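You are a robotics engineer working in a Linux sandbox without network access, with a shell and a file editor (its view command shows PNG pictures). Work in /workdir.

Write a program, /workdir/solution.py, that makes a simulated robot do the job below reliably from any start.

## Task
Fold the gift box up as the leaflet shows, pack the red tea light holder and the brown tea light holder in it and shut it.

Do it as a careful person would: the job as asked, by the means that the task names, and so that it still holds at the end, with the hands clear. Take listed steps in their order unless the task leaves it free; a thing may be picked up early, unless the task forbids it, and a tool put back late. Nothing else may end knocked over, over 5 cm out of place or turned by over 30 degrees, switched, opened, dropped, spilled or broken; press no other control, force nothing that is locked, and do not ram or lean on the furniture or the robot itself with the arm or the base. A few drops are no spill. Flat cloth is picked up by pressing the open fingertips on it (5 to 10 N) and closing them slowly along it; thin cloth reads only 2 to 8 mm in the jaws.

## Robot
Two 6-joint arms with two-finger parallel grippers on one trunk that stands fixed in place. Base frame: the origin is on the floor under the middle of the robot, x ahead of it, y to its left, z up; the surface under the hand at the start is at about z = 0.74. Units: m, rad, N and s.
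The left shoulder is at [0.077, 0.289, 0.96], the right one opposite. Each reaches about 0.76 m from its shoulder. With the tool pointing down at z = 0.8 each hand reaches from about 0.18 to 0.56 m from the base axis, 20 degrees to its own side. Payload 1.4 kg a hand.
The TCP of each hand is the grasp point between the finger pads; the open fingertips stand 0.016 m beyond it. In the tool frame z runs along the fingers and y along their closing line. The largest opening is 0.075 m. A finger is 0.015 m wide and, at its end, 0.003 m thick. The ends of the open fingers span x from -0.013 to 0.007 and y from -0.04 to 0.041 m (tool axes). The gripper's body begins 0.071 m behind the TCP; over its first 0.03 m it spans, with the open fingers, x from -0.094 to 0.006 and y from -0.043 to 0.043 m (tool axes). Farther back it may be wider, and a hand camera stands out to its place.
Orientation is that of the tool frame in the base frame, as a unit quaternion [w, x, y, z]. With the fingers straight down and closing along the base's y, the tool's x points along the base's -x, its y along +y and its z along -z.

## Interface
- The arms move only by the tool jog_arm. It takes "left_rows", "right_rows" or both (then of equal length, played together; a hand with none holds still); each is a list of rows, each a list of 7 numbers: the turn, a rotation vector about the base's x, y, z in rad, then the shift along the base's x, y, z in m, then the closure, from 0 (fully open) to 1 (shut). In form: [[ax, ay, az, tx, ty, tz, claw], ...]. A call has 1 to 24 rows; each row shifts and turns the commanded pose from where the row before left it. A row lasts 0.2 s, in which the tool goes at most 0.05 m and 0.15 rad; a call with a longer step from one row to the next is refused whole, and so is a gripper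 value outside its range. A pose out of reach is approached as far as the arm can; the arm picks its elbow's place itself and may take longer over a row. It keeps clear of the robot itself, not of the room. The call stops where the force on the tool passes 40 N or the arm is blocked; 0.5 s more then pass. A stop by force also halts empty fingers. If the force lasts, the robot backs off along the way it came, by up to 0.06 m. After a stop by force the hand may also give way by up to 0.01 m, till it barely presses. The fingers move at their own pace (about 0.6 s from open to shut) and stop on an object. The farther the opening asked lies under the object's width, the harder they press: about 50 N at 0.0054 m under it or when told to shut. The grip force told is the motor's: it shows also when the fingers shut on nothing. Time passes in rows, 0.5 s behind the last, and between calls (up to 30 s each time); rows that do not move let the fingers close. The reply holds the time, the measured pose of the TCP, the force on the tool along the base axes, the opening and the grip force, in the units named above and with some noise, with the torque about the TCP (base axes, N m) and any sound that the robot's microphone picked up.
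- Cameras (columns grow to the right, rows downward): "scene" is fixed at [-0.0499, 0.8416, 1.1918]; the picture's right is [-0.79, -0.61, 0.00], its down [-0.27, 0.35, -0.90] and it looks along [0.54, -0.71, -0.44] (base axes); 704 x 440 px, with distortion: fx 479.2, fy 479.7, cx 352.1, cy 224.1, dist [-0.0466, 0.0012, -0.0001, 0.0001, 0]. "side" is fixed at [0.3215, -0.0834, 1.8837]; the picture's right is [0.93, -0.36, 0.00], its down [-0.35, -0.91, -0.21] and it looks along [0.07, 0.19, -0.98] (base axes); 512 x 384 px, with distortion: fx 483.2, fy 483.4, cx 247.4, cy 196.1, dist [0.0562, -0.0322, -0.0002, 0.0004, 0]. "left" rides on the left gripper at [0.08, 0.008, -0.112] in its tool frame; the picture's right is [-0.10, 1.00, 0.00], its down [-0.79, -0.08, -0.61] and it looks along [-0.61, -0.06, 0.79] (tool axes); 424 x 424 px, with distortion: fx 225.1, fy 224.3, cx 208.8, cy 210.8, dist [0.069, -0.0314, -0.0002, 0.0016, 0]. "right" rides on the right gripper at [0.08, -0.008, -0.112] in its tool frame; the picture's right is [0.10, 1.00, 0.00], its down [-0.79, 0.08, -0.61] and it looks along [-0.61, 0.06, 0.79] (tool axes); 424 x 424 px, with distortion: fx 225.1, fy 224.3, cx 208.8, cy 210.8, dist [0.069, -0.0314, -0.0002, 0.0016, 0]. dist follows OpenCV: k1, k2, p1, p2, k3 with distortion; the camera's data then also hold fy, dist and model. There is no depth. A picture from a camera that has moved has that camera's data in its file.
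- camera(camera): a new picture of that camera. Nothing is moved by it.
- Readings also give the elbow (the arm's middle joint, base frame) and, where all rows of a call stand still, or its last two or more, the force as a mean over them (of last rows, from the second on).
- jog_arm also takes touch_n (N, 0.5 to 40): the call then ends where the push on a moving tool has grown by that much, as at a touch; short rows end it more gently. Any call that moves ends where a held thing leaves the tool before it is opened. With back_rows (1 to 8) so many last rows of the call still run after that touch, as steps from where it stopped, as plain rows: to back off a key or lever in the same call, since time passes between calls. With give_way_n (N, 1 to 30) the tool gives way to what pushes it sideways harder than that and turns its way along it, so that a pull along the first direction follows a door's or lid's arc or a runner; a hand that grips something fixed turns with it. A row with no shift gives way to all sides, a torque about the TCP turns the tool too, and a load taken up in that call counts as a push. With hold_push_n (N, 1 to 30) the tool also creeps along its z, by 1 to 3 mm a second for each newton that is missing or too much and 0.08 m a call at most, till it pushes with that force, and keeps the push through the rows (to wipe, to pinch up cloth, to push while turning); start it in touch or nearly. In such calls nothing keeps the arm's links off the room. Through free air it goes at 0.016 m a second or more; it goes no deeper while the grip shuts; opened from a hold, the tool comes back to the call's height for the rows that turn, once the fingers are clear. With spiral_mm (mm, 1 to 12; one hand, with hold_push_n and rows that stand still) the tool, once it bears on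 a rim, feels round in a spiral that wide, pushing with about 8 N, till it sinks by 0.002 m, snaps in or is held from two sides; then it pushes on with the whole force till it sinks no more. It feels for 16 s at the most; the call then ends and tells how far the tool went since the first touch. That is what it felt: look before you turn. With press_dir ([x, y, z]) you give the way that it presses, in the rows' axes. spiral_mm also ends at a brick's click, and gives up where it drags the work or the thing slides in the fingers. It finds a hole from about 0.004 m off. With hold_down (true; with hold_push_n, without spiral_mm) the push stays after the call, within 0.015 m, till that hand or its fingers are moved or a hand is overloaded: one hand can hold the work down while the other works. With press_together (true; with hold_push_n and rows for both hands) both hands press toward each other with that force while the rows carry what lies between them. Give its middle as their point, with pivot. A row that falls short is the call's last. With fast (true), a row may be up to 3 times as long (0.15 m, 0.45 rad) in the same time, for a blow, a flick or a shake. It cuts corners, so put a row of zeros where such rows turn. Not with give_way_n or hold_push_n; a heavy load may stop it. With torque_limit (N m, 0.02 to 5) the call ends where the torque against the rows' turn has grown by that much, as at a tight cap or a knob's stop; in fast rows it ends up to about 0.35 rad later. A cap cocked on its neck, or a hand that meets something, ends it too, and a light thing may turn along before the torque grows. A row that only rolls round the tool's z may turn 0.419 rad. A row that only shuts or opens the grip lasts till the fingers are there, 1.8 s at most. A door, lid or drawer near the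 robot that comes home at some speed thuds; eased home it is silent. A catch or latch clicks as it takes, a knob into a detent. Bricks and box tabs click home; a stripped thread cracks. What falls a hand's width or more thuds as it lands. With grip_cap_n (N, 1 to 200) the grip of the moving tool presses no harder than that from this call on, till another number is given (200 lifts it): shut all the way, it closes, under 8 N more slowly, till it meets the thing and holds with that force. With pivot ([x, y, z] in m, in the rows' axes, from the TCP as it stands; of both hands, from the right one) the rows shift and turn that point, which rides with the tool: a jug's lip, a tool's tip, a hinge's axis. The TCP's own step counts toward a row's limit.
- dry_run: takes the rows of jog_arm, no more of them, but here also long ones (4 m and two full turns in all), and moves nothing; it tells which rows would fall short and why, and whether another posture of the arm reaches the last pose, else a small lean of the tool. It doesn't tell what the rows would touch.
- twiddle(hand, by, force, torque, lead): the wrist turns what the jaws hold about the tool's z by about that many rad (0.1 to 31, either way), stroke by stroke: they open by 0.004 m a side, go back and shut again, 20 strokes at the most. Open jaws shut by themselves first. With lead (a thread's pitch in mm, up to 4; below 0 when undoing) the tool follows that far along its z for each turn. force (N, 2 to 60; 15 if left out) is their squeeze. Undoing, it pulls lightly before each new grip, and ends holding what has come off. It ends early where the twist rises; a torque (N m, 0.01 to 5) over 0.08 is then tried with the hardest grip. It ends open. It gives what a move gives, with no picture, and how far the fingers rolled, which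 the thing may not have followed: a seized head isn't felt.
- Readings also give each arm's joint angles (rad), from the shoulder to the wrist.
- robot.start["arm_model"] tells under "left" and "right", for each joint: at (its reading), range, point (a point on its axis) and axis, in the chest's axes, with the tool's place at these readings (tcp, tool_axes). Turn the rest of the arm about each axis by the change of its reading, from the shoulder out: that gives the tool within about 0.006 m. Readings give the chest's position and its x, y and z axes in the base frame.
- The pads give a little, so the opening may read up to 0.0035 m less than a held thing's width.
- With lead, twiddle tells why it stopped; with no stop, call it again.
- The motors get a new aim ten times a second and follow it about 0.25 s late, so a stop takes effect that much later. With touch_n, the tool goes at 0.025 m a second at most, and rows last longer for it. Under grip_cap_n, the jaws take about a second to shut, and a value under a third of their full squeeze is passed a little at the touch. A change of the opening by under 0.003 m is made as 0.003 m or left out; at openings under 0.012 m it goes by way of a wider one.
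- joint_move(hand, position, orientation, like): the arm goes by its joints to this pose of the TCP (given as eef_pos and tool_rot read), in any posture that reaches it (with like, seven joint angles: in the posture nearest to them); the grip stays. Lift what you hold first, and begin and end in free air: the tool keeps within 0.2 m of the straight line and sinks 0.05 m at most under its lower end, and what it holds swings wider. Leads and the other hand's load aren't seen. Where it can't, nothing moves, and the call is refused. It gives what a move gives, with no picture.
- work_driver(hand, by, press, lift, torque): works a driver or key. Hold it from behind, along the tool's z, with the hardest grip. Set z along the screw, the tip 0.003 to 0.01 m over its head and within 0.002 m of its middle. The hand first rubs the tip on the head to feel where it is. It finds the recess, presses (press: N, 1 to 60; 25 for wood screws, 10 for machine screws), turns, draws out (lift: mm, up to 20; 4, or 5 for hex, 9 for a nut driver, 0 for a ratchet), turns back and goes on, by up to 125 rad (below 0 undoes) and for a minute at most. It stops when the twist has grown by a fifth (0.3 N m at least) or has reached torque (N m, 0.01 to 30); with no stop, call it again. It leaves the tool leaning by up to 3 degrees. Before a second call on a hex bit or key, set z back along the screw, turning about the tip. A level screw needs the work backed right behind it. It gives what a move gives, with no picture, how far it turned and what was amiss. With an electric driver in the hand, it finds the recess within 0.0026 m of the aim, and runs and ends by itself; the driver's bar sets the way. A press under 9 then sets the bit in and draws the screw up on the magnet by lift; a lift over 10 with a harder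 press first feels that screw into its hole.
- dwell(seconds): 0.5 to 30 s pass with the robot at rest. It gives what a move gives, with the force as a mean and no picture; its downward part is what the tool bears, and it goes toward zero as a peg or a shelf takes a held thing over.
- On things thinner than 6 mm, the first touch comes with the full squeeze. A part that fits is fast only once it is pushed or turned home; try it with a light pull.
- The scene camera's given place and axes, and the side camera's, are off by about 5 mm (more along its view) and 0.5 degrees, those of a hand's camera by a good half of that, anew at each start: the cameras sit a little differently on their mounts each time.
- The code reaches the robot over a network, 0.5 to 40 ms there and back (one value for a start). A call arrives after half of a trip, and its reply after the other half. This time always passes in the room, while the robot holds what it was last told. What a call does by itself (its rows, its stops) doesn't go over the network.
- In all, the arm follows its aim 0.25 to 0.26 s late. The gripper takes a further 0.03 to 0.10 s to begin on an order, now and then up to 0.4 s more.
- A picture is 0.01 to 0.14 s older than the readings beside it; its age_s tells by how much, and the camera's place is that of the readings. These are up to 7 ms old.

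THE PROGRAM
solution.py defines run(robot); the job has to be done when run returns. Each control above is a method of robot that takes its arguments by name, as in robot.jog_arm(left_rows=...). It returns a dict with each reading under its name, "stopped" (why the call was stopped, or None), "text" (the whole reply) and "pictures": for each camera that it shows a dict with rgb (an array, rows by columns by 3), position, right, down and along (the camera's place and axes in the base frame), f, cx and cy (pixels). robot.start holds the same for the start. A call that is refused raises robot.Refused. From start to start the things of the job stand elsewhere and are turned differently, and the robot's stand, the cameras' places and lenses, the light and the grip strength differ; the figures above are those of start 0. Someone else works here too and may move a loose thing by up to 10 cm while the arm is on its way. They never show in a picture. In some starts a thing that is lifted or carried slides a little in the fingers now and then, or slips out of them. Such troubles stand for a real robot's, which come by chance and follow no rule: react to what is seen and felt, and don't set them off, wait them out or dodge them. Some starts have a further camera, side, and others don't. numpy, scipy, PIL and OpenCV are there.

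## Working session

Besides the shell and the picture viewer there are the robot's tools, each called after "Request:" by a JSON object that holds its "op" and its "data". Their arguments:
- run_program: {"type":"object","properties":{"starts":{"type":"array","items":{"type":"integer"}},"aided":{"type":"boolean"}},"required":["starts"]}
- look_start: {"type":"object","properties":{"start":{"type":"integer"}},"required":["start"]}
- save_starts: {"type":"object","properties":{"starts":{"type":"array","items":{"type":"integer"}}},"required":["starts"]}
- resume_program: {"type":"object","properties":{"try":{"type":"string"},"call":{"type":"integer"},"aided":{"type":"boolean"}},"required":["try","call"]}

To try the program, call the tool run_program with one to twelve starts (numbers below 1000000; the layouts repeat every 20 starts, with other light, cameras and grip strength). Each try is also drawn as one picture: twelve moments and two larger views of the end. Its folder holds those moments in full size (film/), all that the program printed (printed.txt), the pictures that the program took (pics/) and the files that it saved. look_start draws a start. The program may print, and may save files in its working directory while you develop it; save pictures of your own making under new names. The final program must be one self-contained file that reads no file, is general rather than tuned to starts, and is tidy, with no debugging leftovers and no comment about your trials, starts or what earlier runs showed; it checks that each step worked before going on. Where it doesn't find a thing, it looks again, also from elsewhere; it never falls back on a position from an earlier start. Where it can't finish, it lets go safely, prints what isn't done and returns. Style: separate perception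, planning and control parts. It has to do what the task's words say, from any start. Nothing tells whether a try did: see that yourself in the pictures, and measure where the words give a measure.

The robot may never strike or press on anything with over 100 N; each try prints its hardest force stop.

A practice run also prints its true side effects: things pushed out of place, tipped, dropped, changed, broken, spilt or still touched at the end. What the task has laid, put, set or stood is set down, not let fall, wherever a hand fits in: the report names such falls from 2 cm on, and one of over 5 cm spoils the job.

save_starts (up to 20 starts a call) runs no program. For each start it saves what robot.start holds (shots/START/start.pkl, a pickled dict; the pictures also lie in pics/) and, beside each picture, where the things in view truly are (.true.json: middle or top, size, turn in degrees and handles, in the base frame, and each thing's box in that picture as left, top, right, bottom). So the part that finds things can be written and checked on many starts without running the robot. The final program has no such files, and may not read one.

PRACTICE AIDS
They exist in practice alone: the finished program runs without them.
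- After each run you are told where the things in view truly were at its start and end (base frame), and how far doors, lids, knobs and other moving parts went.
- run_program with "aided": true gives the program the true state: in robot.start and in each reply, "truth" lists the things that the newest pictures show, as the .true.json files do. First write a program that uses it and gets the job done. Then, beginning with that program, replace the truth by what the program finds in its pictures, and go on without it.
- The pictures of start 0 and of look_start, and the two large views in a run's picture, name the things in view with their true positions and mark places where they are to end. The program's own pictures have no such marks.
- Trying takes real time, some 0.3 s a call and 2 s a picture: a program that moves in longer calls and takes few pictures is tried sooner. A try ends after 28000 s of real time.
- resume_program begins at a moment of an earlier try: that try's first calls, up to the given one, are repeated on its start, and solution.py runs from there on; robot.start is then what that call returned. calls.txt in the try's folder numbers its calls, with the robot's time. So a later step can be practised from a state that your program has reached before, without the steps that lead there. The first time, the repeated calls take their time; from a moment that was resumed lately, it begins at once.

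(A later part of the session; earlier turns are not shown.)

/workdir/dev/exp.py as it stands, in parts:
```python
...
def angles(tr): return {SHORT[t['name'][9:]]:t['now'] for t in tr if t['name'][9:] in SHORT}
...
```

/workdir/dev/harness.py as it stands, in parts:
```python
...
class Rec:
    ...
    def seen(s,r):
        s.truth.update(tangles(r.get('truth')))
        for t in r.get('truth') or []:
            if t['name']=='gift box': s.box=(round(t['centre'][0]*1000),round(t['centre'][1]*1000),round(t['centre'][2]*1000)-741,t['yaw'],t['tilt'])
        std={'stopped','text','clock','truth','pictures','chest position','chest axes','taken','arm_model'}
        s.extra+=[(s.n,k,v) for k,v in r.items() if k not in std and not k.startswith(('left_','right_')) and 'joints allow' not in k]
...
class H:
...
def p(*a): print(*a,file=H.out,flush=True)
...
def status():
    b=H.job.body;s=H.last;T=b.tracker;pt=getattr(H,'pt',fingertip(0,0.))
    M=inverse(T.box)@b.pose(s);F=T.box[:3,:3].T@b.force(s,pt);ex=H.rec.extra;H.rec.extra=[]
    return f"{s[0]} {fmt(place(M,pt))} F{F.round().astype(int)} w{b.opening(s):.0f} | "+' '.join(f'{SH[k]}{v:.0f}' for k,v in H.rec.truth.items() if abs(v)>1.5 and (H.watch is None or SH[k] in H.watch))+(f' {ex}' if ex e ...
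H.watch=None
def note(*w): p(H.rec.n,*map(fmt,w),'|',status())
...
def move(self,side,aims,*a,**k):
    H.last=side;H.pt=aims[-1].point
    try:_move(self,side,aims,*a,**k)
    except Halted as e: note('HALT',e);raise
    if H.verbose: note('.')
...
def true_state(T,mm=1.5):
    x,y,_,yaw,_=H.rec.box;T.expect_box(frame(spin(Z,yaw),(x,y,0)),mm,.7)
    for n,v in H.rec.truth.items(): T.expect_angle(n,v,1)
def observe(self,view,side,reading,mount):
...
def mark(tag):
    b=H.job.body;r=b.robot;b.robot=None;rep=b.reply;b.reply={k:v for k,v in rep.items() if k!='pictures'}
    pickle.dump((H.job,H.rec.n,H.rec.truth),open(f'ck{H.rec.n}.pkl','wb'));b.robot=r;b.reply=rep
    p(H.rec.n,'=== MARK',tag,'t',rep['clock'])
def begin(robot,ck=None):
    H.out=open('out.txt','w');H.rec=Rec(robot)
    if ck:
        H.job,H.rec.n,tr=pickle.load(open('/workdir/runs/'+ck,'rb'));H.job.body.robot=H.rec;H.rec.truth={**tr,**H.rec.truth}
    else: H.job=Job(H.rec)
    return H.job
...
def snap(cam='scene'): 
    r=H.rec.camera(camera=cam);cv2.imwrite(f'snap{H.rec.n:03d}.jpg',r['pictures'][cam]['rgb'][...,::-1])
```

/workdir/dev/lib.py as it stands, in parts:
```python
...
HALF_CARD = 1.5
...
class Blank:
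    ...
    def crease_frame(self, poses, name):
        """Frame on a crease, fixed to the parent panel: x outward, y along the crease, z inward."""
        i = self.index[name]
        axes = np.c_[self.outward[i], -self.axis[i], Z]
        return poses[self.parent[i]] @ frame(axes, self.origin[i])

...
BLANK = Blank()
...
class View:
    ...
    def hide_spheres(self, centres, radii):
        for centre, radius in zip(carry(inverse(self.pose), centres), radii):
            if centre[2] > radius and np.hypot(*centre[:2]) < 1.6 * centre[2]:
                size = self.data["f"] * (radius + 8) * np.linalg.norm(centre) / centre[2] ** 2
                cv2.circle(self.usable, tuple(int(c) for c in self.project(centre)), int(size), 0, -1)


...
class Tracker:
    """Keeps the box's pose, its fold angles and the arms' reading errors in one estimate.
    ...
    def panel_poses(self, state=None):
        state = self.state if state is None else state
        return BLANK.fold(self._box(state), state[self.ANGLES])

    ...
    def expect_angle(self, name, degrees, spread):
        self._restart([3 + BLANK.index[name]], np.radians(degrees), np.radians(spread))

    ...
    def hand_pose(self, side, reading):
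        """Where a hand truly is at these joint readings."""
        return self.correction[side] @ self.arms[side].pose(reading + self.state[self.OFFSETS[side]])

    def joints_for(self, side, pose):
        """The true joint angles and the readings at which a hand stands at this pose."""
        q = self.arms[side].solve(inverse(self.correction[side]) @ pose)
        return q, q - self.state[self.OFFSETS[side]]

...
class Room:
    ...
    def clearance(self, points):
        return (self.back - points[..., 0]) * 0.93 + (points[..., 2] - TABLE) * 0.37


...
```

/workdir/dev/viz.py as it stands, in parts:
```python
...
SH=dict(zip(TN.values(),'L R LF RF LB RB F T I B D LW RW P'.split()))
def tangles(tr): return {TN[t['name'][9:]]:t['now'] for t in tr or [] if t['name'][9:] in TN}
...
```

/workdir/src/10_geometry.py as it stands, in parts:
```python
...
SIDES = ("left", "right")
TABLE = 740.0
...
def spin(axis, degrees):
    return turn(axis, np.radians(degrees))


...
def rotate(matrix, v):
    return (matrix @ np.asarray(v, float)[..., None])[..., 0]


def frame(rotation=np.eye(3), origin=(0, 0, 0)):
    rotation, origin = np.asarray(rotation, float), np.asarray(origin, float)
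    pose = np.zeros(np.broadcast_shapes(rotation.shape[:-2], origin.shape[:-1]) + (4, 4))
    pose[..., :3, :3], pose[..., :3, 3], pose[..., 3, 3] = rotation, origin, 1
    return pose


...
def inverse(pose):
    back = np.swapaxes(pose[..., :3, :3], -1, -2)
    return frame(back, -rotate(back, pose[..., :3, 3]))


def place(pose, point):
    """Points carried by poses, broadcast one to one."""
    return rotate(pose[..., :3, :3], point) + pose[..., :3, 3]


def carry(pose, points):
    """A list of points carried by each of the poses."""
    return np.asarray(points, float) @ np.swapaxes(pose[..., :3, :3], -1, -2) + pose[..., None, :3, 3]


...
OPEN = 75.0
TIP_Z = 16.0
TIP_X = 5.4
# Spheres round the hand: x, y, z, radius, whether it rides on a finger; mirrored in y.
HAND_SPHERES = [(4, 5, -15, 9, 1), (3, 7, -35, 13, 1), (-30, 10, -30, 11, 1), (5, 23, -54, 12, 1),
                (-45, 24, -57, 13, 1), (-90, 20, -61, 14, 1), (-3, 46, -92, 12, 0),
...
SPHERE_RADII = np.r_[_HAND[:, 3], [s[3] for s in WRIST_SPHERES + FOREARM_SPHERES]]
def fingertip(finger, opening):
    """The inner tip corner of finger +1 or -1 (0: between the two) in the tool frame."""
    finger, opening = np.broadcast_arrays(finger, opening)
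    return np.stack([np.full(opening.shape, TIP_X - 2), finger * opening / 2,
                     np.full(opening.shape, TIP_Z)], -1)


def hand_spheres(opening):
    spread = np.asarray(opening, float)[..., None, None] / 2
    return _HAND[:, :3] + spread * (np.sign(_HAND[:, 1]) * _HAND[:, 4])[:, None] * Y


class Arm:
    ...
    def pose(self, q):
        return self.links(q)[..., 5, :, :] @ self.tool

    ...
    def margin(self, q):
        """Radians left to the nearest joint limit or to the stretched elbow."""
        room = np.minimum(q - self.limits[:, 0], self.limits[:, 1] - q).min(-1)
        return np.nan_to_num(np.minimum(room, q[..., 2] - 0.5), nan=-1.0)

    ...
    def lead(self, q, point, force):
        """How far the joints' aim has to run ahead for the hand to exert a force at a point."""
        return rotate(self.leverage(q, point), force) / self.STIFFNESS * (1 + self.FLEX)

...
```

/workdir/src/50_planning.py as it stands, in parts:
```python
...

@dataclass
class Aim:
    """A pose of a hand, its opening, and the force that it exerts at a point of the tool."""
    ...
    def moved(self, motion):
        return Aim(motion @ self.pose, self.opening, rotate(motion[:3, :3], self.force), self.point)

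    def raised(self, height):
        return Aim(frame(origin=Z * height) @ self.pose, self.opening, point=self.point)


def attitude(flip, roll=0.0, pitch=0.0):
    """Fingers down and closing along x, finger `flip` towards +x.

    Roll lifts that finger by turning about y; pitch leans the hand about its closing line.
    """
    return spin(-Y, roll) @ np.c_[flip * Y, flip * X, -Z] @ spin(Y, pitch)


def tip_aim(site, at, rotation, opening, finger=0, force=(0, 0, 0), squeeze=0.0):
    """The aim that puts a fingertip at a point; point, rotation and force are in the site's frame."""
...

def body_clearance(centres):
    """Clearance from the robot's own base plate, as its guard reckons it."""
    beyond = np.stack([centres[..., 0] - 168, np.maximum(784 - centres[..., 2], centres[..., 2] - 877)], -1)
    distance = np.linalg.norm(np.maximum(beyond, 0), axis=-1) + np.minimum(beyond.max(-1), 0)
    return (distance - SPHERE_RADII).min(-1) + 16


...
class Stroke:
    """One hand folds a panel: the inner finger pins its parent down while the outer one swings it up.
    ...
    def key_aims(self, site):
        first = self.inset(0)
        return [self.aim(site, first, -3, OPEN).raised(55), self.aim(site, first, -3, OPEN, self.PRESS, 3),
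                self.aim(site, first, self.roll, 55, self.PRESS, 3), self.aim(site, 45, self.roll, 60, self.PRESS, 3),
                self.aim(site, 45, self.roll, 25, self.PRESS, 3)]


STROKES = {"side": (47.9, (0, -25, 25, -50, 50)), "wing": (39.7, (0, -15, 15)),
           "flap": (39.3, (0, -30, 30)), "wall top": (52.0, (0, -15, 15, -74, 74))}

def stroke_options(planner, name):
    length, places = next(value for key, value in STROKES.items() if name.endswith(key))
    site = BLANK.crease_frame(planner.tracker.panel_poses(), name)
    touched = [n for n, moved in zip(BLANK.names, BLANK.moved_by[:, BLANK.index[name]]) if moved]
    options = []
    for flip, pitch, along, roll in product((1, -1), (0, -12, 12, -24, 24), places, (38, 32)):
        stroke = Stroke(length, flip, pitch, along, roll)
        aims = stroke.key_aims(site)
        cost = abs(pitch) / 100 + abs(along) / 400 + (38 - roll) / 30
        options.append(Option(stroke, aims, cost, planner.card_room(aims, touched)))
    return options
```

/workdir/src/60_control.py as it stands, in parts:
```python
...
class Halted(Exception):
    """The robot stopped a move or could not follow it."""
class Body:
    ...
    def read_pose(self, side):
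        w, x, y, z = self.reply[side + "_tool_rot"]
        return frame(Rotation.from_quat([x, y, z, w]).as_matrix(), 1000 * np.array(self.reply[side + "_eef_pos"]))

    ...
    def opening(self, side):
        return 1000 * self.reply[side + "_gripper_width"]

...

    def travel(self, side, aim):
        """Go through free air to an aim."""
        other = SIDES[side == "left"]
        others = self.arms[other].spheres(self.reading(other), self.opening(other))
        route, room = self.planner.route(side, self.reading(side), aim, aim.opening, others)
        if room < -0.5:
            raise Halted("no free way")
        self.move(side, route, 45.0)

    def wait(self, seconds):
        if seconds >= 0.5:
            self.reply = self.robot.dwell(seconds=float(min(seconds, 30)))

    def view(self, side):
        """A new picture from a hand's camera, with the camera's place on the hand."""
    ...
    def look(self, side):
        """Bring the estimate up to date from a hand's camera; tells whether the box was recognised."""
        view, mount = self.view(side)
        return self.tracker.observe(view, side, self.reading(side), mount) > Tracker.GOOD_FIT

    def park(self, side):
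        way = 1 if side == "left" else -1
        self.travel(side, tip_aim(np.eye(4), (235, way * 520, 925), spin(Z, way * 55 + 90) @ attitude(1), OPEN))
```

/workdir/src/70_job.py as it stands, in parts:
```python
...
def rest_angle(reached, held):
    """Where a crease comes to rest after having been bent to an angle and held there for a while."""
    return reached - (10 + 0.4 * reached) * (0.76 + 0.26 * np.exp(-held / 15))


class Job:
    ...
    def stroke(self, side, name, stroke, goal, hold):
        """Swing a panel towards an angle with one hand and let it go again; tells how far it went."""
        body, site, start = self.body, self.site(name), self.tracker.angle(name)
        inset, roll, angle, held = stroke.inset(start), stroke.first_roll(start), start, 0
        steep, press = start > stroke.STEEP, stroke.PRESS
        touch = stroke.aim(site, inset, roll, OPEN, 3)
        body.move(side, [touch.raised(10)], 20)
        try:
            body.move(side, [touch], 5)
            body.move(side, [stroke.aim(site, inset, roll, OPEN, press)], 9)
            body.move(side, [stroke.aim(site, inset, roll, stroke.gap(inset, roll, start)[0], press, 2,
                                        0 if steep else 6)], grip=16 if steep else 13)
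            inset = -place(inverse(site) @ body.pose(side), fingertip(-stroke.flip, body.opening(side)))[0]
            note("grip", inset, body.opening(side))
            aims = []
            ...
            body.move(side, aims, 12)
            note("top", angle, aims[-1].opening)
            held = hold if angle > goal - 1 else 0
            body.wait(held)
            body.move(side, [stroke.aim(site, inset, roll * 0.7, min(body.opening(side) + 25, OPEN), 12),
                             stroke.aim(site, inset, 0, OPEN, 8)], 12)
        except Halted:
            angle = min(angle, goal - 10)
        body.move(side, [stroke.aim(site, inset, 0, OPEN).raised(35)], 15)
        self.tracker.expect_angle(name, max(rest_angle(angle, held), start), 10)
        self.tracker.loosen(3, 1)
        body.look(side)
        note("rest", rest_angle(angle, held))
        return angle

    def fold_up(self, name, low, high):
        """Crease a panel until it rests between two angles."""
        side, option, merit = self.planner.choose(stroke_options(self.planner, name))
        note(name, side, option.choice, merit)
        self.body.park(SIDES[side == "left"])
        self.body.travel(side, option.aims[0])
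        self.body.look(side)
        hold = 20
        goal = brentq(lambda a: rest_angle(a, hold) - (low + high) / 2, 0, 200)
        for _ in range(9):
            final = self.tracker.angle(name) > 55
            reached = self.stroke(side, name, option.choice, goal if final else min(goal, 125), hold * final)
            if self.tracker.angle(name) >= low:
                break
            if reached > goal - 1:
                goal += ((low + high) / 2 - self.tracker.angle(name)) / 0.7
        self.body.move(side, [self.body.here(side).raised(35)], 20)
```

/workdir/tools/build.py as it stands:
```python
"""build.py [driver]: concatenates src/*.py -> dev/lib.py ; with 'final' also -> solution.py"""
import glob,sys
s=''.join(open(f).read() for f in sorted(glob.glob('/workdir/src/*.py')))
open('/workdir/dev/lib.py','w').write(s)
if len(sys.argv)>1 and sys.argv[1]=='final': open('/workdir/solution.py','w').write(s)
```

```bash
cd /workdir; python3 - <<'E'
s=open('src/10_geometry.py').read()
s=s.replace('''HAND_SPHERES = [(4, 5, -15, 9, 1),''','''HAND_SPHERES = [(0, 1, 11, 5, 1), (-3, 2, 0, 8, 1), (4, 5, -15, 9, 1),''')
s=s.replace('''def hand_spheres(opening):''','''def finger_outline(opening=0.0, length=34):
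    """Points along the long edges of the two fingers' ends, in the tool frame."""
    return np.array([(x, finger * (opening / 2 + 2 + 0.27 * up), TIP_Z - up)
                     for up in range(0, length, 2) for x in (TIP_X, -5 - up) for finger in (-1, 1)])


def hand_spheres(opening):''')
open('src/10_geometry.py','w').write(s)

s=open('src/50_planning.py').read()
a=s.index('def body_clearance');b=s.index('@dataclass\nclass Stroke')
s=s[:a]+'''def leaning(leans, yaws=8, ways=8):
    """Attitudes with the fingers down, turned and leant every way, each with its lean."""
    return [(spin(rotate(spin(Z, way), X), lean) @ spin(Z, yaw) @ attitude(1), lean)
            for lean in leans for way in np.arange(ways if lean else 1) * 360 / ways
            for yaw in np.arange(yaws) * 360 / yaws]


def body_clearance(centres):
    """Clearance from the robot's own base plate, as its guard reckons it."""
    beyond = np.stack([centres[..., 0] - 168, np.maximum(784 - centres[..., 2], centres[..., 2] - 877)], -1)
    distance = np.linalg.norm(np.maximum(beyond, 0), axis=-1) + np.minimum(beyond.max(-1), 0)
    return (distance - SPHERE_RADII).min(-1) + 16


def arm_clearance(centres, others):
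    """Clearance between two arms, as the robot's guard reckons it."""
    distance = np.linalg.norm(centres[..., :, None, :] - others[..., None, :, :], axis=-1)
    return (distance - SPHERE_RADII[:, None] - SPHERE_RADII).min((-1, -2)) + 16


def other(side):
    return SIDES[side == "left"]


@dataclass
class Option:
    """One way of doing a step: the choices made, its key aims, and how it is rated."""

    choice: object
    aims: list
    cost: float = 0.0
    room: float = 1.0


@dataclass
class Plan:
    """Which hand works in which way, how the other one helps, and the merit of that."""

    merit: float = -np.inf
    side: str = None
    work: Option = None
    help: Option = None


class Planner:
    """Rates aims by how much room the arm has there: 1 is ample, 0 just touches a limit."""

    def __init__(self, tracker, room):
        self.tracker, self.room = tracker, room

    def joints(self, side, aims, motions=np.eye(4)):
        """True and commanded joint angles for the aims, carried along by each of the motions."""
        motions = motions[..., None, :, :]
        poses = motions @ np.array([aim.pose for aim in aims])
        forces = rotate(motions[..., :3, :3], [aim.force for aim in aims])
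        true, reading = self.tracker.joints_for(side, poses)
        return true, reading + self.tracker.arms[side].lead(true, place(poses, [aim.point for aim in aims]), forces)

    def room_at(self, side, true, commanded, openings):
        arm = self.tracker.arms[side]
        room = (np.minimum(arm.margin(commanded), arm.margin(true)) - 0.03) / 0.12
        fit = room > 0
        openings = np.broadcast_to(openings, room.shape)[fit]
        guard = body_clearance(arm.spheres(commanded[fit], openings)) / 20
        things = (self.room.clearance(arm.spheres(true[fit], openings)) - SPHERE_RADII).min(-1) / 15
        room[fit] = np.minimum(room[fit], np.minimum(guard, things))
        return np.minimum(room, 1.0)

    def card_points(self, touched=(), poses=None):
        """Points on the panels, but for the named ones."""
        poses = self.tracker.panel_poses() if poses is None else poses
        points = place(poses[BLANK.face_panel], BLANK.face_point)
        return points[~np.isin(BLANK.face_panel, [BLANK.index[name] for name in touched])]

    def rate_card_room(self, options, touched=(), poses=None):
        """Limit each option's room to that between the hand and the table or untouched raised panels."""
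        points = self.card_points(touched, poses)
        card = cKDTree(np.r_[points[points[:, 2] > TABLE + 8], np.zeros((1, 3))])
        for option in options:
            centres = np.array([carry(aim.pose, hand_spheres(aim.opening)) for aim in option.aims])
            radii = SPHERE_RADII[:centres.shape[1]]
            room = min((centres[..., 2] - radii - TABLE)[:, radii > 10].min(),
                       (card.query(centres, distance_upper_bound=60)[0] - radii).min())
            option.room = min(option.room, (room + 2) / 8)
        return [option for option in options if option.room > 0.15]

    def merits(self, side, options, motions=np.eye(4)):
        """For each motion of the box and each option, the least room along its aims less its cost."""
        aims = [aim for option in options for aim in option.aims]
        room = self.room_at(side, *self.joints(side, aims, motions), [aim.opening for aim in aims])
        starts = np.cumsum([0] + [len(option.aims) for option in options[:-1]])
        room = np.minimum(np.minimum.reduceat(room, starts, -1), [option.room for option in options])
        return np.where(room > 0.15, room - [option.cost for option in options], -np.inf)

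    def _swept(self, side, option, motion):
        """The arm's spheres at an option's aims, both as they truly are and as they are commanded."""
        openings = [aim.opening for aim in option.aims]
        return np.array([self.tracker.arms[side].spheres(q, openings) for q in self.joints(side, option.aims, motion)])

    def choose(self, works, helps=None, motion=np.eye(4), sides=SIDES):
        """The best plan for the box as it stands, or as it would stand after a motion."""
        best = Plan()
        for side in sides if works and helps != [] else ():
            merits = self.merits(side, works, motion)
            if helps is None:
                best = max(best, Plan(merits.max(), side, works[merits.argmax()]), key=lambda plan: plan.merit)
                continue
            help_merits = self.merits(other(side), helps, motion)
            ranked = [k for k in np.argsort(-help_merits)[:120] if help_merits[k] > best.merit]
            helpers = np.array([self._swept(other(side), helps[k], motion) for k in ranked])
            for i in np.argsort(-merits)[:25] if ranked else ():
                if merits[i] <= best.merit:
                    break
                worker = self._swept(side, works[i], motion)
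                apart = arm_clearance(worker[:, :, None], helpers[:, :, None]).min((1, 2, 3))
                together = np.minimum(merits[i], help_merits[ranked]) - np.maximum(1 - apart / 35, 0)
                together[apart < 8] = -np.inf
                if together.max() > best.merit:
                    best = Plan(together.max(), side, works[i], helps[ranked[together.argmax()]])
        return best

    def route(self, side, reading, aim, others):
        """Aims that lead through free air from the present joint readings to the aim, and their room."""
        arm, start = self.tracker.arms[side], self.tracker.hand_pose(side, reading)
        best, best_room = None, -np.inf
        for height in (0, 90, 130, 170, 210):
            poses = [start, aim.pose]
            if height:
                poses[1:1] = [frame(origin=Z * max(TABLE + height - p[2, 3], 0)) @ p for p in poses]
            corners = self.tracker.joints_for(side, np.array(poses))[1]
            if np.isnan(corners).any():
                continue
            path = np.concatenate([np.linspace(a, b, 2 + int(abs(b - a).max() / 0.06))[1:]
                                   for a, b in zip(corners, corners[1:])])
            aims = [Aim(pose, aim.opening) for pose in self.tracker.hand_pose(side, path)]
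            true = path + self.tracker.state[Tracker.OFFSETS[side]]
            sagging = Option(None, [step.raised(-12) for step in aims[1:-1] or aims])
            self.rate_card_room([sagging])
            room = min(self.room_at(side, true, path, aim.opening).min(), sagging.room,
                       arm_clearance(arm.spheres(path, aim.opening), others).min() / 20)
            if room > best_room + 0.05:
                best, best_room = aims, room
            if room > 0.9:
                break
        return best, best_room


'''+s[b:]
a=s.index('def stroke_options')
s=s[:a]+'''def moving_with(name):
    return [n for n, moved in zip(BLANK.names, BLANK.moved_by[:, BLANK.index[name]]) if moved]


def stroke_options(planner, name):
    length, places = next(value for key, value in STROKES.items() if name.endswith(key))
    site = BLANK.crease_frame(planner.tracker.panel_poses(), name)
    options = []
    for flip, pitch, along, roll in product((1, -1), (0, -12, 12, -24, 24), places, (38, 32)):
        stroke = Stroke(length, flip, pitch, along, roll)
        options.append(Option(stroke, stroke.key_aims(site), abs(pitch) / 100 + abs(along) / 400 + (38 - roll) / 30))
    return planner.rate_card_room(options, moving_with(name))


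def pin_options(planner, spots, force):
    """Ways for shut fingers to pin the blank down at one of some spots, each given with its cost."""
    options = []
    for (x, y, cost), (rotation, lean) in product(spots, leaning((0, 20, 38), 4, 6)):
        aim = tip_aim(planner.tracker.box, (x, y, HALF_CARD), rotation, 0.0, force=(0, 0, -force))
        options.append(Option(None, [aim.raised(60), aim], cost + lean / 200))
    return planner.rate_card_room(options)


@dataclass
class Sweep:
    """Shut fingers swing an upright ear round its crease; the attitude is in the box's frame."""

    name: str
    rotation: np.ndarray

    RADIUS = 30.0
    DEPTH = 14.0
    HALF_HEIGHT = 21.5

    def aim(self, poses, angle, push=0.0, back_off=0.0):
        site = BLANK.crease_frame(poses, self.name)
        rotation = site[:3, :3].T @ poses[0, :3, :3] @ self.rotation
        up, along, inward = Y * np.sign(site[2, 1]), *spin(-Y, angle).T[[0, 2]]
        outline = (finger_outline() - Z * TIP_Z) @ rotation.T
        outline = outline[outline @ up < self.DEPTH]
        touching = outline[(outline @ inward).argmax()]
        tip = (along * (self.RADIUS - np.median(outline @ along)) + up * (self.HALF_HEIGHT - self.DEPTH)
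               - inward * (HALF_CARD + back_off + touching @ inward))
        return Aim(frame(rotation, tip - rotate(rotation, Z * TIP_Z)), 0.0, inward * push, Z * TIP_Z).moved(site)


def sweep_options(planner, name):
    poses, options = planner.tracker.panel_poses(), []
    for rotation, lean in leaning((0, 15, 30)):
        sweep = Sweep(name, rotation)
        first = sweep.aim(poses, planner.tracker.angle(name), back_off=10)
        options.append(Option(sweep, [first.raised(45), first, sweep.aim(poses, 70, 2), sweep.aim(poses, 140, 2)],
                              lean / 100))
    return planner.rate_card_room(options, [name])
'''
open('src/50_planning.py','w').write(s)

s=open('src/60_control.py').read()
a=s.index('    def travel(');b=s.index('    def wait(')
s=s[:a]+'''    def glide(self, side, aims, step=20.0):
        """Move through free air; the next move then starts from where the hand has truly come to rest."""
        self.move(side, aims, step)
        self.command[side] = self.read_pose(side)

    def settle(self, side, aim, step=20.0):
        """Go through free air to an aim and correct what the joints' friction leaves."""
        for _ in range(3):
            self.glide(side, [aim], step)
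            if np.linalg.norm(place(self.pose(side), aim.point) - place(aim.pose, aim.point)) < 2.0:
                break

    def rise(self, side, height=75.0):
        """Lift a hand straight up until its fingertips are that high above the table."""
        here = self.here(side)
        lowest = carry(here.pose, fingertip(np.array([-1, 1]), self.opening(side)))[:, 2].min()
        if lowest < TABLE + height - 8:
            self.glide(side, [here.raised(TABLE + height - lowest)])

    def _route(self, side, aim):
        spheres = self.arms[other(side)].spheres(self.reading(other(side)), self.opening(other(side)))
        return self.planner.route(side, self.reading(side), aim, spheres)

    def travel(self, side, aim, make_way=True):
        """Go through free air to an aim, if need be after sending the other arm out of the way."""
        self.rise(side)
        route, room = self._route(side, aim)
        if room < 0.9 and make_way:
            self.park(other(side))
            route, room = self._route(side, aim)
        if room < -0.3:
            raise Halted("no free way")
        self.glide(side, route, 45.0)

'''+s[b:]
s=s.replace('''        other = SIDES[side == "left"]
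        true = self.reading(other) + self.tracker.state[Tracker.OFFSETS[other]]
        view.hide_spheres(self.arms[other].spheres(true, self.opening(other)), SPHERE_RADII)''','''        second = other(side)
        true = self.reading(second) + self.tracker.state[Tracker.OFFSETS[second]]
        view.hide_spheres(self.arms[second].spheres(true, self.opening(second)), SPHERE_RADII)''')
s=s[:s.index('    def park(')]+'''    def park(self, side):
        way = 1 if side == "left" else -1
        aim = tip_aim(np.eye(4), (235, way * 520, 925), spin(Z, way * 55 + 90) @ attitude(1), OPEN)
        if np.linalg.norm(aim.pose[:3, 3] - self.pose(side)[:3, 3]) > 30:
            self.travel(side, aim, make_way=False)
'''
open('src/60_control.py','w').write(s)

s=open('src/70_job.py').read()
s=s.replace("body.move(side, [touch.raised(10)], 20)","body.settle(side, touch.raised(10))")
s=s.replace("body.move(side, [stroke.aim(site, inset, 0, OPEN).raised(35)], 15)","body.glide(side, [stroke.aim(site, inset, 0, OPEN).raised(45)], 15)")
a=s.index('    def fold_up')
s=s[:a]+'''    def fold_up(self, name, low, high, limit=200):
        """Crease a panel until it rests between two angles."""
        plan = self.planner.choose(stroke_options(self.planner, name))
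        side = plan.side
        note(name, side, plan.work.choice, plan.merit)
        self.body.park(other(side))
        self.body.travel(side, plan.work.aims[0])
        self.body.look(side)
        hold = 25
        goal = min(brentq(lambda a: rest_angle(a, hold) - (low + high) / 2, 0, 200), limit)
        for _ in range(9):
            final = self.tracker.angle(name) > 48
            reached = self.stroke(side, name, plan.work.choice, goal if final else min(goal, 125), hold * final)
            if self.tracker.angle(name) >= low:
                break
            if reached > goal - 1:
                goal += ((low + high) / 2 - self.tracker.angle(name)) / 0.7

    def pin(self, side, option):
        body, before = self.body, self.tracker.box
        body.travel(side, option.aims[0])
        body.look(side)
        aim = option.aims[1].moved(self.tracker.box @ inverse(before))
        body.settle(side, aim.raised(10))
        body.move(side, [Aim(aim.pose, 0.0, -3 * Z, aim.point)], 5)
        body.move(side, [aim], 9)

    def unpin(self, side):
        self.body.glide(side, [self.body.here(side).raised(25)], 12)

    def fold_ear(self, name, low=80, high=90):
        body, tracker = self.body, self.tracker
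        spots = [(x, y, abs(y) / 1200) for x in (-50, 0, 50) for y in (-165, -105, -45, 45, 105, 180)]
        plan = self.planner.choose(sweep_options(self.planner, name), pin_options(self.planner, spots, 12))
        side, sweep = plan.side, plan.work.choice
        note(name, side, plan.merit, place(inverse(tracker.box) @ plan.help.aims[1].pose, Z * TIP_Z))
        body.park(side)
        self.pin(other(side), plan.help)
        body.travel(side, plan.work.aims[0], make_way=False)
        body.look(side)
        hold = 20
        goal = brentq(lambda a: rest_angle(a, hold) - (low + high) / 2, 0, 200)
        for _ in range(4):
            poses, start = tracker.panel_poses(), tracker.angle(name)
            first = sweep.aim(poses, start, back_off=10)
            body.settle(side, first.raised(25))
            body.settle(side, first, 8)
            note("start")
            body.move(side, [sweep.aim(poses, angle, 2 * min((angle - start) / 30, 1))
                             for angle in np.linspace(start, goal, 10)])
            note("swept", goal)
            body.wait(hold)
            note("held")
            back = [sweep.aim(poses, angle, push) for angle, push in ((goal - 20, 1), (goal - 40, 0.5), (goal - 60, 0))]
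            body.glide(side, back + [back[-1].raised(45)], 10)
            tracker.expect_angle(name, rest_angle(goal, hold), 12)
            body.look(side)
            note("rest")
            if tracker.angle(name) >= low:
                break
            goal += ((low + high) / 2 - tracker.angle(name)) / 0.7
        self.unpin(other(side))
'''
open('src/70_job.py','w').write(s)
E
python3 tools/build.py; cat > solution.py <<'E'
import sys; sys.path.insert(0,'/workdir/dev')
from harness import *
@guarded
def run(robot):
    j=begin(robot,'023_start15/ck6.pkl');b=j.body;H.cheat=True
    j.fold_up('near side',81,89);mark('near')
    j.fold_up('far side',81,89);mark('far')
    for e in ('near front ear','far front ear','near back ear','far back ear'):
        j.fold_ear(e);mark(e)
E
```

```text
(no output)
```

Request:
{"op": "resume_program", "data": {"try": "023_start15", "call": 6, "aided": true}}

```text
start 15: the program ran to its end; ended at 666 s after 237 calls; force stops 0; side effects: none; picture: runs/033_start15/film.png
truly, at the start (base frame, m): gift box middle [0.368, 0.016, 0.741], turned 3.0 degrees; tea light holder middle [0.296, -0.259, 0.749], turned -158.0 degrees; gift box inside top [0.368, 0.017, 0.743], turned 3.0 degrees; tea light holder middle [0.489, -0.215, 0.749], turned 74.0 degrees; gift box left side middle [0.257, 0.009, 0.741], turned to 0.0 degrees (shut 90.0, open 0.0); gift box inner wall middle [0.377, -0.144, 0.741], turned to 0.0 degrees (shut 90.0, open 0.0); maple band middle [0.325, -0.393, 0.746], turned -90.0 degrees; gift box left back ear middle [0.252, 0.114, 0.741], turned to 0.0 degrees (shut 90.0, open 0.0); mill head middle [0.435, -0.393, 0.759], turned -90.0 degrees; gift box wall top middle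 [0.376, -0.117, 0.741], turned to -0.0 degrees (shut 90.0, open 0.0); gift box left front ear middle [0.264, -0.098, 0.741], turned to -0.0 degrees (shut 90.0, open 0.0); gift box back wall middle [0.362, 0.121, 0.741], turned to -0.0 degrees (shut 90.0, open 0.0); gift box front wall middle [0.374, -0.09, 0.741], turned to -0.0 degrees (shut 90.0, open 0.0); gift box left lid wing middle [0.256, 0.219, 0.741], turned to 0.0 degrees (shut 90.0, open 0.0); mill collar middle [0.355, -0.488, 0.748], turned -90.0 degrees; gift box right front ear middle [0.484, -0.085, 0.741], turned to -0.0 degrees (shut 90.0, open 0.0)
truly, at the end (base frame, m): gift box middle [0.404, -0.002, 0.742], turned -13.0 degrees; tea light holder middle [0.296, -0.259, 0.749], turned -158.0 degrees; gift box inside top [0.404, -0.001, 0.743], turned -13.0 degrees; tea light holder middle [0.489, -0.215, 0.749], turned 74.0 degrees; gift box right back ear middle [0.489, 0.052, 0.773], turned to 103.6 degrees (shut 90.0, open 0.0); gift box inner wall middle [0.367, -0.158, 0.742], turned to 0.2 degrees (shut 90.0, open 0.0); gift box wall top middle [0.373, -0.132, 0.742], turned to -0.2 degrees (shut 90.0, open 0.0); gift box front wall middle [0.379, -0.105, 0.742], turned to -0.0 degrees (shut 90.0, open 0.0); gift box left front ear middle [0.327, -0.059, 0.769], turned to 100.8 degrees (shut 90.0, open 0.0); gift box right side middle [0.496, -0.024, 0.764], turned to 69.2 degrees (shut 90.0, open 0.0); gift box back wall middle [0.428, 0.101, 0.742], turned to 0.0 degrees (shut 90.0, open 0.0); gift box right front ear middle [0.451, -0.098, 0.774], turned to 81.9 degrees (shut 90.0, open 0.0); gift box leaflet middle [0.638, 0.068, 0.887], turned -90.0 degrees; gift box left back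 ear middle [0.341, 0.121, 0.765], turned to 1.3 degrees (shut 90.0, open 0.0); gift box right lid wing middle [0.549, 0.179, 0.742], turned to -0.2 degrees (shut 90.0, open 0.0); gift box lid middle [0.451, 0.199, 0.742], turned to -0.0 degrees (shut 90.0, open 0.0)
truly, parts that move: gift box left side turns from 90 (shut) to 0 (open) degrees: 0 at the start, 0 to 138.1 on the way, 82.4 at the end; gift box inner wall turns from 90 (shut) to 0 (open) degrees: 0 at the start, 0 to 1.1 on the way, 0.2 at the end; gift box left back ear turns from 90 (shut) to 0 (open) degrees: 0 at the start, -7.5 to 2 on the way, 1.3 at the end; gift box wall top turns from 90 (shut) to 0 (open) degrees: -0 at the start, -0.3 to 1.3 on the way, -0.2 at the end; gift box left front ear turns from 90 (shut) to 0 (open) degrees: -0 at the start, -7.5 to 168.3 on the way, 100.8 at the end; gift box back wall turns from 90 (shut) to 0 (open) degrees: -0 at the start, -3.3 to 0.4 on the way, 0 at the end; gift box front wall turns from 90 (shut) to 0 (open) degrees: -0 at the start, -1.7 to 2.1 on the way, -0 at the end; gift box left lid wing turns from 90 (shut) to 0 (open) degrees: 0 at the start, 0 to 0.1 on the way, 0 at the end
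```

```bash
cd /workdir; tools/r | grep -v "look\| grip"
```

```text
/workdir/runs/033_start15
6 near side left Stroke(length=47.9, flip=-1, pitch=0, along=-50, roll=32) 0.6 | l [-115.1  510.2  180.4] F[0 0 2] w75 | 
15 top 38.7 55.1 | l [-73.5  49.2   6.2] F[  3   1 -21] w57 | L37
18 rest 12.7 | l [-69.7  52.8  44.5] F[0 0 0] w75 | L13
24 top 58.4 53.6 | l [-70.2  48.1   7.9] F[  3   1 -21] w55 | L58
27 rest 24.4 | l [-67.5  51.2  43.6] F[0 0 0] w75 | L26
33 top 74.8 48.8 | l [-63.   47.7   8. ] F[  3   1 -22] w50 | L81
36 rest 34.1 | l [-63.   52.7  40.7] F[0 0 0] w75 | L38
42 top 125.0 23.1 | l [-58.8  47.3   9.4] F[  2   1 -22] w24 | L121
45 rest 63.8 | l [-55.6  52.1  42.8] F[0 0 0] w75 | L61
52 top 137.6 29.2 | l [-44.4  47.7  10. ] F[  2   1 -22] w30 | L134
56 rest 85.0 | l [-43.9  51.5  42.1] F[0 0 0] w75 | L80
62 top 145.7 25.6 | l [-45.1  49.6   9.8] F[  2   1 -22] w27 | L138 LB-6 LF-6
66 rest 90.5 | l [-45.9  53.6  42.3] F[0 0 0] w75 | L82
66 === MARK near t 150.7
66 far side left Stroke(length=47.9, flip=1, pitch=-12, along=0, roll=38) 0.9 | l [-45.9  53.6  42.3] F[0 0 0] w75 | L82
75 top 47.0 54.2 | l [70.   4.8  3.4] F[ -3   1 -19] w55 | L82 R42
78 rest 17.6 | l [68.2  2.7 39.6] F[0 0 0] w75 | L82 R16
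85 HALT stopped in row 10 (left hand): the held thing left the tool; the commanded pose is now the measured one | l [71.9  4.5  2.9] F[0 0 0] w49 | L82 R30 [(85, 'stopped in row 10 (left hand)', 'the held thing left the tool; the 
87 rest 32.2 | l [61.1  2.5 43.9] F[0 0 0] w75 | L82 R30
94 top 93.0 41.6 | l [58.1  5.5  3.4] F[ -1   0 -21] w42 | L82 R96
97 rest 44.9 | l [59.   1.4 40.3] F[0 0 0] w74 | L82 R46
103 top 125.0 29.4 | l [50.7  8.5  4.2] F[ -3   0 -20] w30 | L82 R122
106 rest 63.8 | l [49.9  0.5 39.2] F[0 0 0] w75 | L82 R61
112 top 137.6 30.7 | l [39.6  8.2  3. ] F[ -3   0 -21] w30 | L82 R135
116 rest 85.0 | l [39.5  0.3 39.1] F[0 0 0] w75 | L82 R80
123 top 145.8 26.8 | l [41.2  7.4  4.6] F[ -4   0 -20] w27 | L82 RF-11 RB-11 R141
127 rest 90.5 | l [38.3  2.4 43.6] F[0 0 0] w75 | L82 RF-8 RB-8 R85
127 === MARK far t 292.4
127 near front ear right 0.9 [  4.  105.    1.5] | l [38.3  2.4 43.6] F[0 0 0] w75 | L82 RF-8 RB-8 R85
140 start | r [-125.3 -106.1   26.1] F[0 0 0] w0 | L82 RF-8 RB-8 R85
141 swept 139.5 | r [-84.  -85.9  34.7] F[ 0  4 -2] w0 | L85 LF90 RF-8 RB-8 R85
142 held | r [-83.9 -81.7  34.3] F[ 0  4 -2] w0 | L85 LF117 RF-8 RB-8 R85
144 rest | r [-63.7 -97.1  74. ] F[0 0 0] w0 | L82 LF68 RF-8 RB-8 R85
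148 start | r [ -75.4 -105.8   33.5] F[0 0 0] w0 | L82 LF68 RF-8 RB-8 R85
149 swept 162.9 | r [-85.  -52.8  33.1] F[-1  0  1] w0 | L66 LF168 RF-8 RB-8 R85
150 held | r [-85.5 -52.4  33. ] F[-1  0  1] w0 | L66 LF168 RF-8 RB-8 R85
152 rest | r [-66.6 -81.3  76. ] F[0 0 0] w0 | L66 LF101 RF-8 RB-8 R85
153 === MARK near front ear t 374.4
153 far front ear right 0.9 [  4.  105.    1.5] | l [ -1.  104.5  28.9] F[0 0 0] w0 | L66 LF101 RF-8 RB-8 R85
168 start | r [ 114.  -105.5   28.2] F[0 0 0] w0 | L66 LF101 RF-8 RB-8 R85
169 swept 139.5 | r [ 77.6 -64.5  35.9] F[0 1 1] w0 | L66 LF101 F-2 RF137 RB-8 R73
170 held | r [ 78.5 -62.6  37.4] F[0 1 0] w0 | L66 LF101 RF138 RB-8 R71
172 rest | r [ 61.  -90.3  73.4] F[0 0 0] w0 | L66 LF101 RF82 RB-8 R73
173 === MARK far front ear t 426.4
173 near back ear left 0.9 [ -46.  -165.     1.5] | l [  1.2 104.   26.3] F[0 0 0] w0 | L66 LF101 RF82 RB-8 R73
187 start | l [-122.2  107.8   18.7] F[0 0 0] w0 | L66 LF101 RF82 RB-8 R73
188 swept 139.5 | l [-85.7  69.   36.1] F[ 0 -1  3] w0 | L86 LF101 RF82 RB-8 R73
189 held | l [-85.5  68.1  36. ] F[ 0 -1  3] w0 | L86 LF101 RF82 RB-8 R73
191 rest | l [-97.8 109.1  77.4] F[0 0 0] w0 | L82 LF101 RF82 RB-8 R73
194 start | l [-108.8  107.5   29. ] F[0 0 0] w0 | L82 LF101 RF82 RB-8 R73
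195 swept 259.8 | l [-130.7   82.3   24.7] F[0 0 1] w0 | L82 LF101 RF82 RB-8 R73
196 held | l [-131.2   82.5   24.7] F[0 0 1] w0 | L82 LF101 RF82 RB-8 R73
198 rest | l [-112.8   47.5   71. ] F[0 0 0] w0 | L82 LF101 RF82 RB-8 R73
202 start | l [-110.9  109.2   28.4] F[0 0 0] w0 | L82 LF101 RF82 RB-7 R73
204 swept 379.8 | l [-79.8 103.5  33.6] F[0 0 1] w0 | L84 LB2 LF101 RF82 RB-7 R73
205 held | l [-79.7 103.8  33.5] F[0 0 0] w0 | L84 LB2 LF101 RF82 RB-7 R73
207 rest | l [-136.3   94.6   70.8] F[0 0 0] w0 | L82 LF101 RF82 RB-7 R73
211 start | l [-108.7  108.8   28.2] F[0 0 0] w0 | L82 LF101 RF82 RB-7 R73
213 swept 499.0 | l [-81.2  74.8  34.6] F[ 1 -2 -1] w0 | L92 LF101 RF82 RB-7 R73
214 held | l [-81.6  73.1  34.4] F[ 1 -1 -2] w0 | L92 LF101 RF82 RB-7 R73
216 rest | l [-89.7 101.4  73.6] F[0 0 0] w0 | L82 LF101 RF82 RB-7 R73
217 === MARK near back ear t 583.3
217 far back ear left 0.8 [ -46.  -165.     1.5] | r [ -48.7 -166.1   25.4] F[0 0 0] w0 | L82 LF101 RF82 RB-7 R73
231 start | l [129.6 103.2  20.7] F[0 0 0] w0 | L82 LF101 RF82 RB-7 R73
232 swept 139.5 | l [83.3 84.  35.9] F[ 0 -4  0] w0 | L82 LF101 B-3 F2 RF82 RB93 R80
233 held | l [83.5 83.9 35.6] F[ 0 -4  0] w0 | L82 LF101 B-3 F2 RF82 RB93 R80
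235 rest | l [74.1 92.2 72.2] F[0 0 0] w0 | L82 LF101 RF82 RB55 R84
238 start | l [ 82.8 110.7  33.1] F[0 0 0] w0 | L82 LF101 RF82 RB55 R84
239 swept 182.7 | l [96.6 53.5 34.4] F[1 0 0] w0 | L82 LF101 RF82 RB172 R61
240 held | l [96.9 52.  34.7] F[1 0 0] w0 | L82 LF101 RF82 RB172 R60
242 rest | l [59.7 68.8 71.7] F[0 0 0] w0 | L82 LF101 RF82 RB104 R69
243 === MARK far back ear t 666.4
wall 365 clock 666.4 n 243
```

```bash
cd /workdir
python3 - <<'E'
s=open('src/50_planning.py').read()
a=s.index('@dataclass\nclass Sweep')
s=s[:a]+'''@dataclass
class Twist:
    """The jaws take an upright ear by its top edge and turn it round its crease, up to `limit`."""

    name: str
    flip: int
    pitch: float
    limit: float

    DEPTH = 14.0
    HALF_HEIGHT = 21.5

    def aim(self, poses, angle, opening):
        site = BLANK.crease_frame(poses, self.name)
        up, along = Y * np.sign(site[2, 1]), self.flip * rotate(spin(-Y, angle), X)
        rotation = np.c_[along, np.cross(-up, along), -up] @ spin(Y, self.pitch)
        tip = along * self.flip * (34 + 6 * self.flip) + up * (self.HALF_HEIGHT - self.DEPTH)
        return Aim(frame(rotation, tip - rotate(rotation, Z * TIP_Z)), opening, point=Z * TIP_Z).moved(site)


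def twist_options(planner, name, goal):
    poses, start, options = planner.tracker.panel_poses(), planner.tracker.angle(name), []
    limits = [goal] + [limit for limit in (105, 75) if start + 60 < limit < goal]
    for flip, pitch, limit in product((1, -1), (0, -12, 12, -24, 24), limits):
        twist = Twist(name, flip, pitch, limit)
        first = twist.aim(poses, start, 30)
        aims = [first.raised(45), first] + [twist.aim(poses, a, 0) for a in np.linspace(start, limit, 4)[1:]]
        options.append(Option(twist, aims, abs(pitch) / 100 + 0.2 * (limit < goal) + 0.1 * (limit < 100 < goal)))
    return planner.rate_card_room(options, [name, BLANK.panels[name].parent])
'''
open('src/50_planning.py','w').write(s)
s=open('src/10_geometry.py').read()
a=s.index('def finger_outline');b=s.index('def hand_spheres')
open('src/10_geometry.py','w').write(s[:a]+s[b:])
s=open('src/70_job.py').read()
a=s.index('    def fold_ear')
s=s[:a]+'''    def twist(self, side, twist, hold):
        body, tracker = self.body, self.tracker
        poses, start = tracker.panel_poses(), tracker.angle(twist.name)
        rest = rest_angle(twist.limit, hold)
        body.settle(side, twist.aim(poses, start, 30).raised(25))
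        body.settle(side, twist.aim(poses, start, 30), 8)
        body.move(side, [twist.aim(poses, start, 0)] * 5, grip=15)
        note("grip")
        body.move(side, [twist.aim(poses, angle, 0) for angle in np.linspace(start, twist.limit, 16)], 12)
        note("turned", twist.limit)
        body.wait(hold)
        body.move(side, [twist.aim(poses, angle, 0) for angle in np.linspace(twist.limit, rest, 6)[1:]], 12)
        free = twist.aim(poses, rest, 22)
        body.glide(side, [free, free, free, free.raised(50)], 12)
        tracker.expect_angle(twist.name, rest, 8)
        body.look(side)
        note("rest", rest)

    def fold_ear(self, name, low=78, high=90):
        body, tracker, hold = self.body, self.tracker, 15
        goal = brentq(lambda a: rest_angle(a, hold) - (low + high) / 2, 0, 200)
        spots = [(x, y, abs(y) / 1200) for x in (-50, 0, 50) for y in (-165, -105, -45, 45, 105, 180)]
        for _ in range(4):
            plan = self.planner.choose(twist_options(self.planner, name, goal), pin_options(self.planner, spots, 9))
            side, twist = plan.side, plan.work.choice
            note(name, side, plan.merit, twist, place(inverse(tracker.box) @ plan.help.aims[1].pose, Z * TIP_Z))
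            self.pin(other(side), plan.help)
            body.travel(side, plan.work.aims[0], make_way=False)
            body.look(side)
            self.twist(side, twist, hold * (twist.limit == goal))
            self.unpin(other(side))
            if tracker.angle(name) >= low:
                break
            if twist.limit == goal:
                goal += ((low + high) / 2 - tracker.angle(name)) / 0.7
'''
s=s.replace('''        goal = min(brentq(lambda a: rest_angle(a, hold) - (low + high) / 2, 0, 200), limit)''','''        goal = min(brentq(lambda a: rest_angle(a, hold) - (low + high) / 2, 0, 200) + 7, limit)''')
open('src/70_job.py','w').write(s)
s=open('dev/harness.py').read()
s=s.replace("s.truth.update(tangles(r.get('truth')))","s.fresh=tangles(r.get('truth'));s.truth.update(s.fresh)")
s=s.replace("f'{SH[k]}{v:.0f}' for k,v in H.rec.truth.items()","f'{SH[k]}{v:.0f}'+'?'*(k not in H.rec.fresh) for k,v in H.rec.truth.items()")
s=s.replace("for n,v in H.rec.truth.items(): T.expect_angle(n,v,1)","for n,v in H.rec.fresh.items(): T.expect_angle(n,v,1)")
s=s.replace("+(f' {ex}' if ex else '')","+(f' {ex}'[:150] if ex and 'stops so far' not in str(ex) and 'stopped' not in str(ex) else '')")
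open('dev/harness.py','w').write(s)
E
python3 tools/build.py; cat > solution.py <<'E'
import sys; sys.path.insert(0,'/workdir/dev')
from harness import *
@guarded
def run(robot):
    j=begin(robot,'033_start15/ck127.pkl');b=j.body;H.cheat=True
    for e in ('near front ear','far front ear','near back ear','far back ear'):
        j.fold_ear(e);mark(e)
    snap()
E
```

```text
(no output)
```

Request:
{"op": "resume_program", "data": {"try": "033_start15", "call": 127, "aided": true}}

```text
start 15: the program ran to its end; ended at 308 s after 9 calls; force stops 0; side effects: gift inner is still touched; picture: runs/034_start15/film.png
truly, at the start (base frame, m): gift box middle [0.368, 0.016, 0.741], turned 3.0 degrees; tea light holder middle [0.296, -0.259, 0.749], turned -158.0 degrees; gift box inside top [0.368, 0.017, 0.743], turned 3.0 degrees; tea light holder middle [0.489, -0.215, 0.749], turned 74.0 degrees; gift box left side middle [0.257, 0.009, 0.741], turned to 0.0 degrees (shut 90.0, open 0.0); gift box inner wall middle [0.377, -0.144, 0.741], turned to 0.0 degrees (shut 90.0, open 0.0); maple band middle [0.325, -0.393, 0.746], turned -90.0 degrees; gift box left back ear middle [0.252, 0.114, 0.741], turned to 0.0 degrees (shut 90.0, open 0.0); mill head middle [0.435, -0.393, 0.759], turned -90.0 degrees; gift box wall top middle [0.376, -0.117, 0.741], turned to -0.0 degrees (shut 90.0, open 0.0); gift box left front ear middle [0.264, -0.098, 0.741], turned to -0.0 degrees (shut 90.0, open 0.0); gift box back wall middle [0.362, 0.121, 0.741], turned to -0.0 degrees (shut 90.0, open 0.0); gift box front wall middle [0.374, -0.09, 0.741], turned to -0.0 degrees (shut 90.0, open 0.0); gift box left lid wing middle [0.256, 0.219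, 0.741], turned to 0.0 degrees (shut 90.0, open 0.0); mill collar middle [0.355, -0.488, 0.748], turned -90.0 degrees; gift box right front ear middle [0.484, -0.085, 0.741], turned to -0.0 degrees (shut 90.0, open 0.0)
truly, at the end (base frame, m): gift box middle [0.362, 0.015, 0.742], turned 2.0 degrees; tea light holder middle [0.296, -0.259, 0.749], turned -158.0 degrees; gift box inside top [0.362, 0.017, 0.743], turned 2.0 degrees; tea light holder middle [0.489, -0.215, 0.749], turned 74.0 degrees; gift box inner wall middle [0.368, -0.145, 0.741], turned to 0.0 degrees (shut 90.0, open 0.0); gift box wall top middle [0.367, -0.118, 0.741], turned to -0.0 degrees (shut 90.0, open 0.0); gift box right front ear middle [0.458, -0.088, 0.765], turned to -7.7 degrees (shut 90.0, open 0.0); gift box front wall middle [0.366, -0.09, 0.742], turned to -0.0 degrees (shut 90.0, open 0.0); gift box left front ear middle [0.276, -0.096, 0.765], turned to -0.2 degrees (shut 90.0, open 0.0); gift box left side middle [0.272, 0.012, 0.765], turned to 81.8 degrees (shut 90.0, open 0.0); gift box right side middle [0.45, 0.019, 0.766], turned to 85.1 degrees (shut 90.0, open 0.0); gift box left back ear middle [0.268, 0.117, 0.765], turned to -0.2 degrees (shut 90.0, open 0.0); gift box back wall middle [0.358, 0.121, 0.742], turned to 0.1 degrees (shut 90.0, open 0.0); gift box right back ear middle [0.45, 0.124, 0.765], turned to -7.6 degrees (shut 90.0, open 0.0); mill head middle [0.435, -0.393, 0.759], turned -90.0 degrees; maple band middle [0.325, -0.393, 0.746], turned -90.0 degrees
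truly, parts that move: gift box left side turns from 90 (shut) to 0 (open) degrees: 0 at the start, 0 to 138.1 on the way, 81.8 at the end; gift box inner wall turns from 90 (shut) to 0 (open) degrees: 0 at the start, 0 to 0 on the way, 0 at the end; gift box left back ear turns from 90 (shut) to 0 (open) degrees: 0 at the start, -7.5 to 0.2 on the way, -0.2 at the end; gift box wall top turns from 90 (shut) to 0 (open) degrees: -0 at the start, -0 to -0 on the way, -0 at the end; gift box left front ear turns from 90 (shut) to 0 (open) degrees: -0 at the start, -7.5 to -0 on the way, -0.2 at the end; gift box back wall turns from 90 (shut) to 0 (open) degrees: -0 at the start, -0 to 0.3 on the way, 0.1 at the end; gift box front wall turns from 90 (shut) to 0 (open) degrees: -0 at the start, -0 to 0.4 on the way, -0 at the end; gift box left lid wing turns from 90 (shut) to 0 (open) degrees: 0 at the start, 0 to 0 on the way, 0 at the end
```

```bash
cd /workdir; tools/r | grep -v "look"
```

```text
/workdir/runs/034_start15
127 near front ear left 0.8 Twist(name='near front ear', flip=-1, pitch=0, limit=140.71884152352033) [  50.1 -162.     2. ] | l [75.8  1.9 43.7] F[0 0 0] w75 | L82 RF-8 RB-8 R85
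136 HALT row 9 (row 9: the arm would meet the other arm; short by 0.01 m and 0.017 rad) | l [-22.3 -73.9 117.2] F[0 0 0] w39 | L82 RF-8 RB-8 R85 [(136, 'left hand out of reach, approached as far as the arm can', 'row 9 (row 9: the
Traceback (most recent call last):
  File "/workdir/dev/harness.py", line 66, in run
    try: f(robot)
         ~^^^^^^^
  File "solution.py", line 7, in run
    j.fold_ear(e);mark(e)
    ~~~~~~~~~~^^^
  File "/workdir/dev/lib.py", line 1227, in fold_ear
    body.travel(side, plan.work.aims[0], make_way=False)
    ~~~~~~~~~~~^^^^^^^^^^^^^^^^^^^^^^^^^^^^^^^^^^^^^^^^^
  File "/workdir/dev/lib.py", line 1087, in travel
    self.glide(side, route, 45.0)
    ~~~~~~~~~~^^^^^^^^^^^^^^^^^^^
  File "/workdir/dev/lib.py", line 1057, in glide
    self.move(side, aims, step)
    ~~~~~~~~~^^^^^^^^^^^^^^^^^^
  File "/workdir/dev/harness.py", line 34, in move
    try:_move(self,side,aims,*a,**k)
        ~~~~~^^^^^^^^^^^^^^^^^^^^^^^
  File "/workdir/dev/lib.py", line 1053, in move
    raise Halted(trouble)
lib.Halted: row 9 (row 9: the arm would meet the other arm; short by 0.01 m and 0.017 rad)

wall 11 clock 308.2 n 136
```

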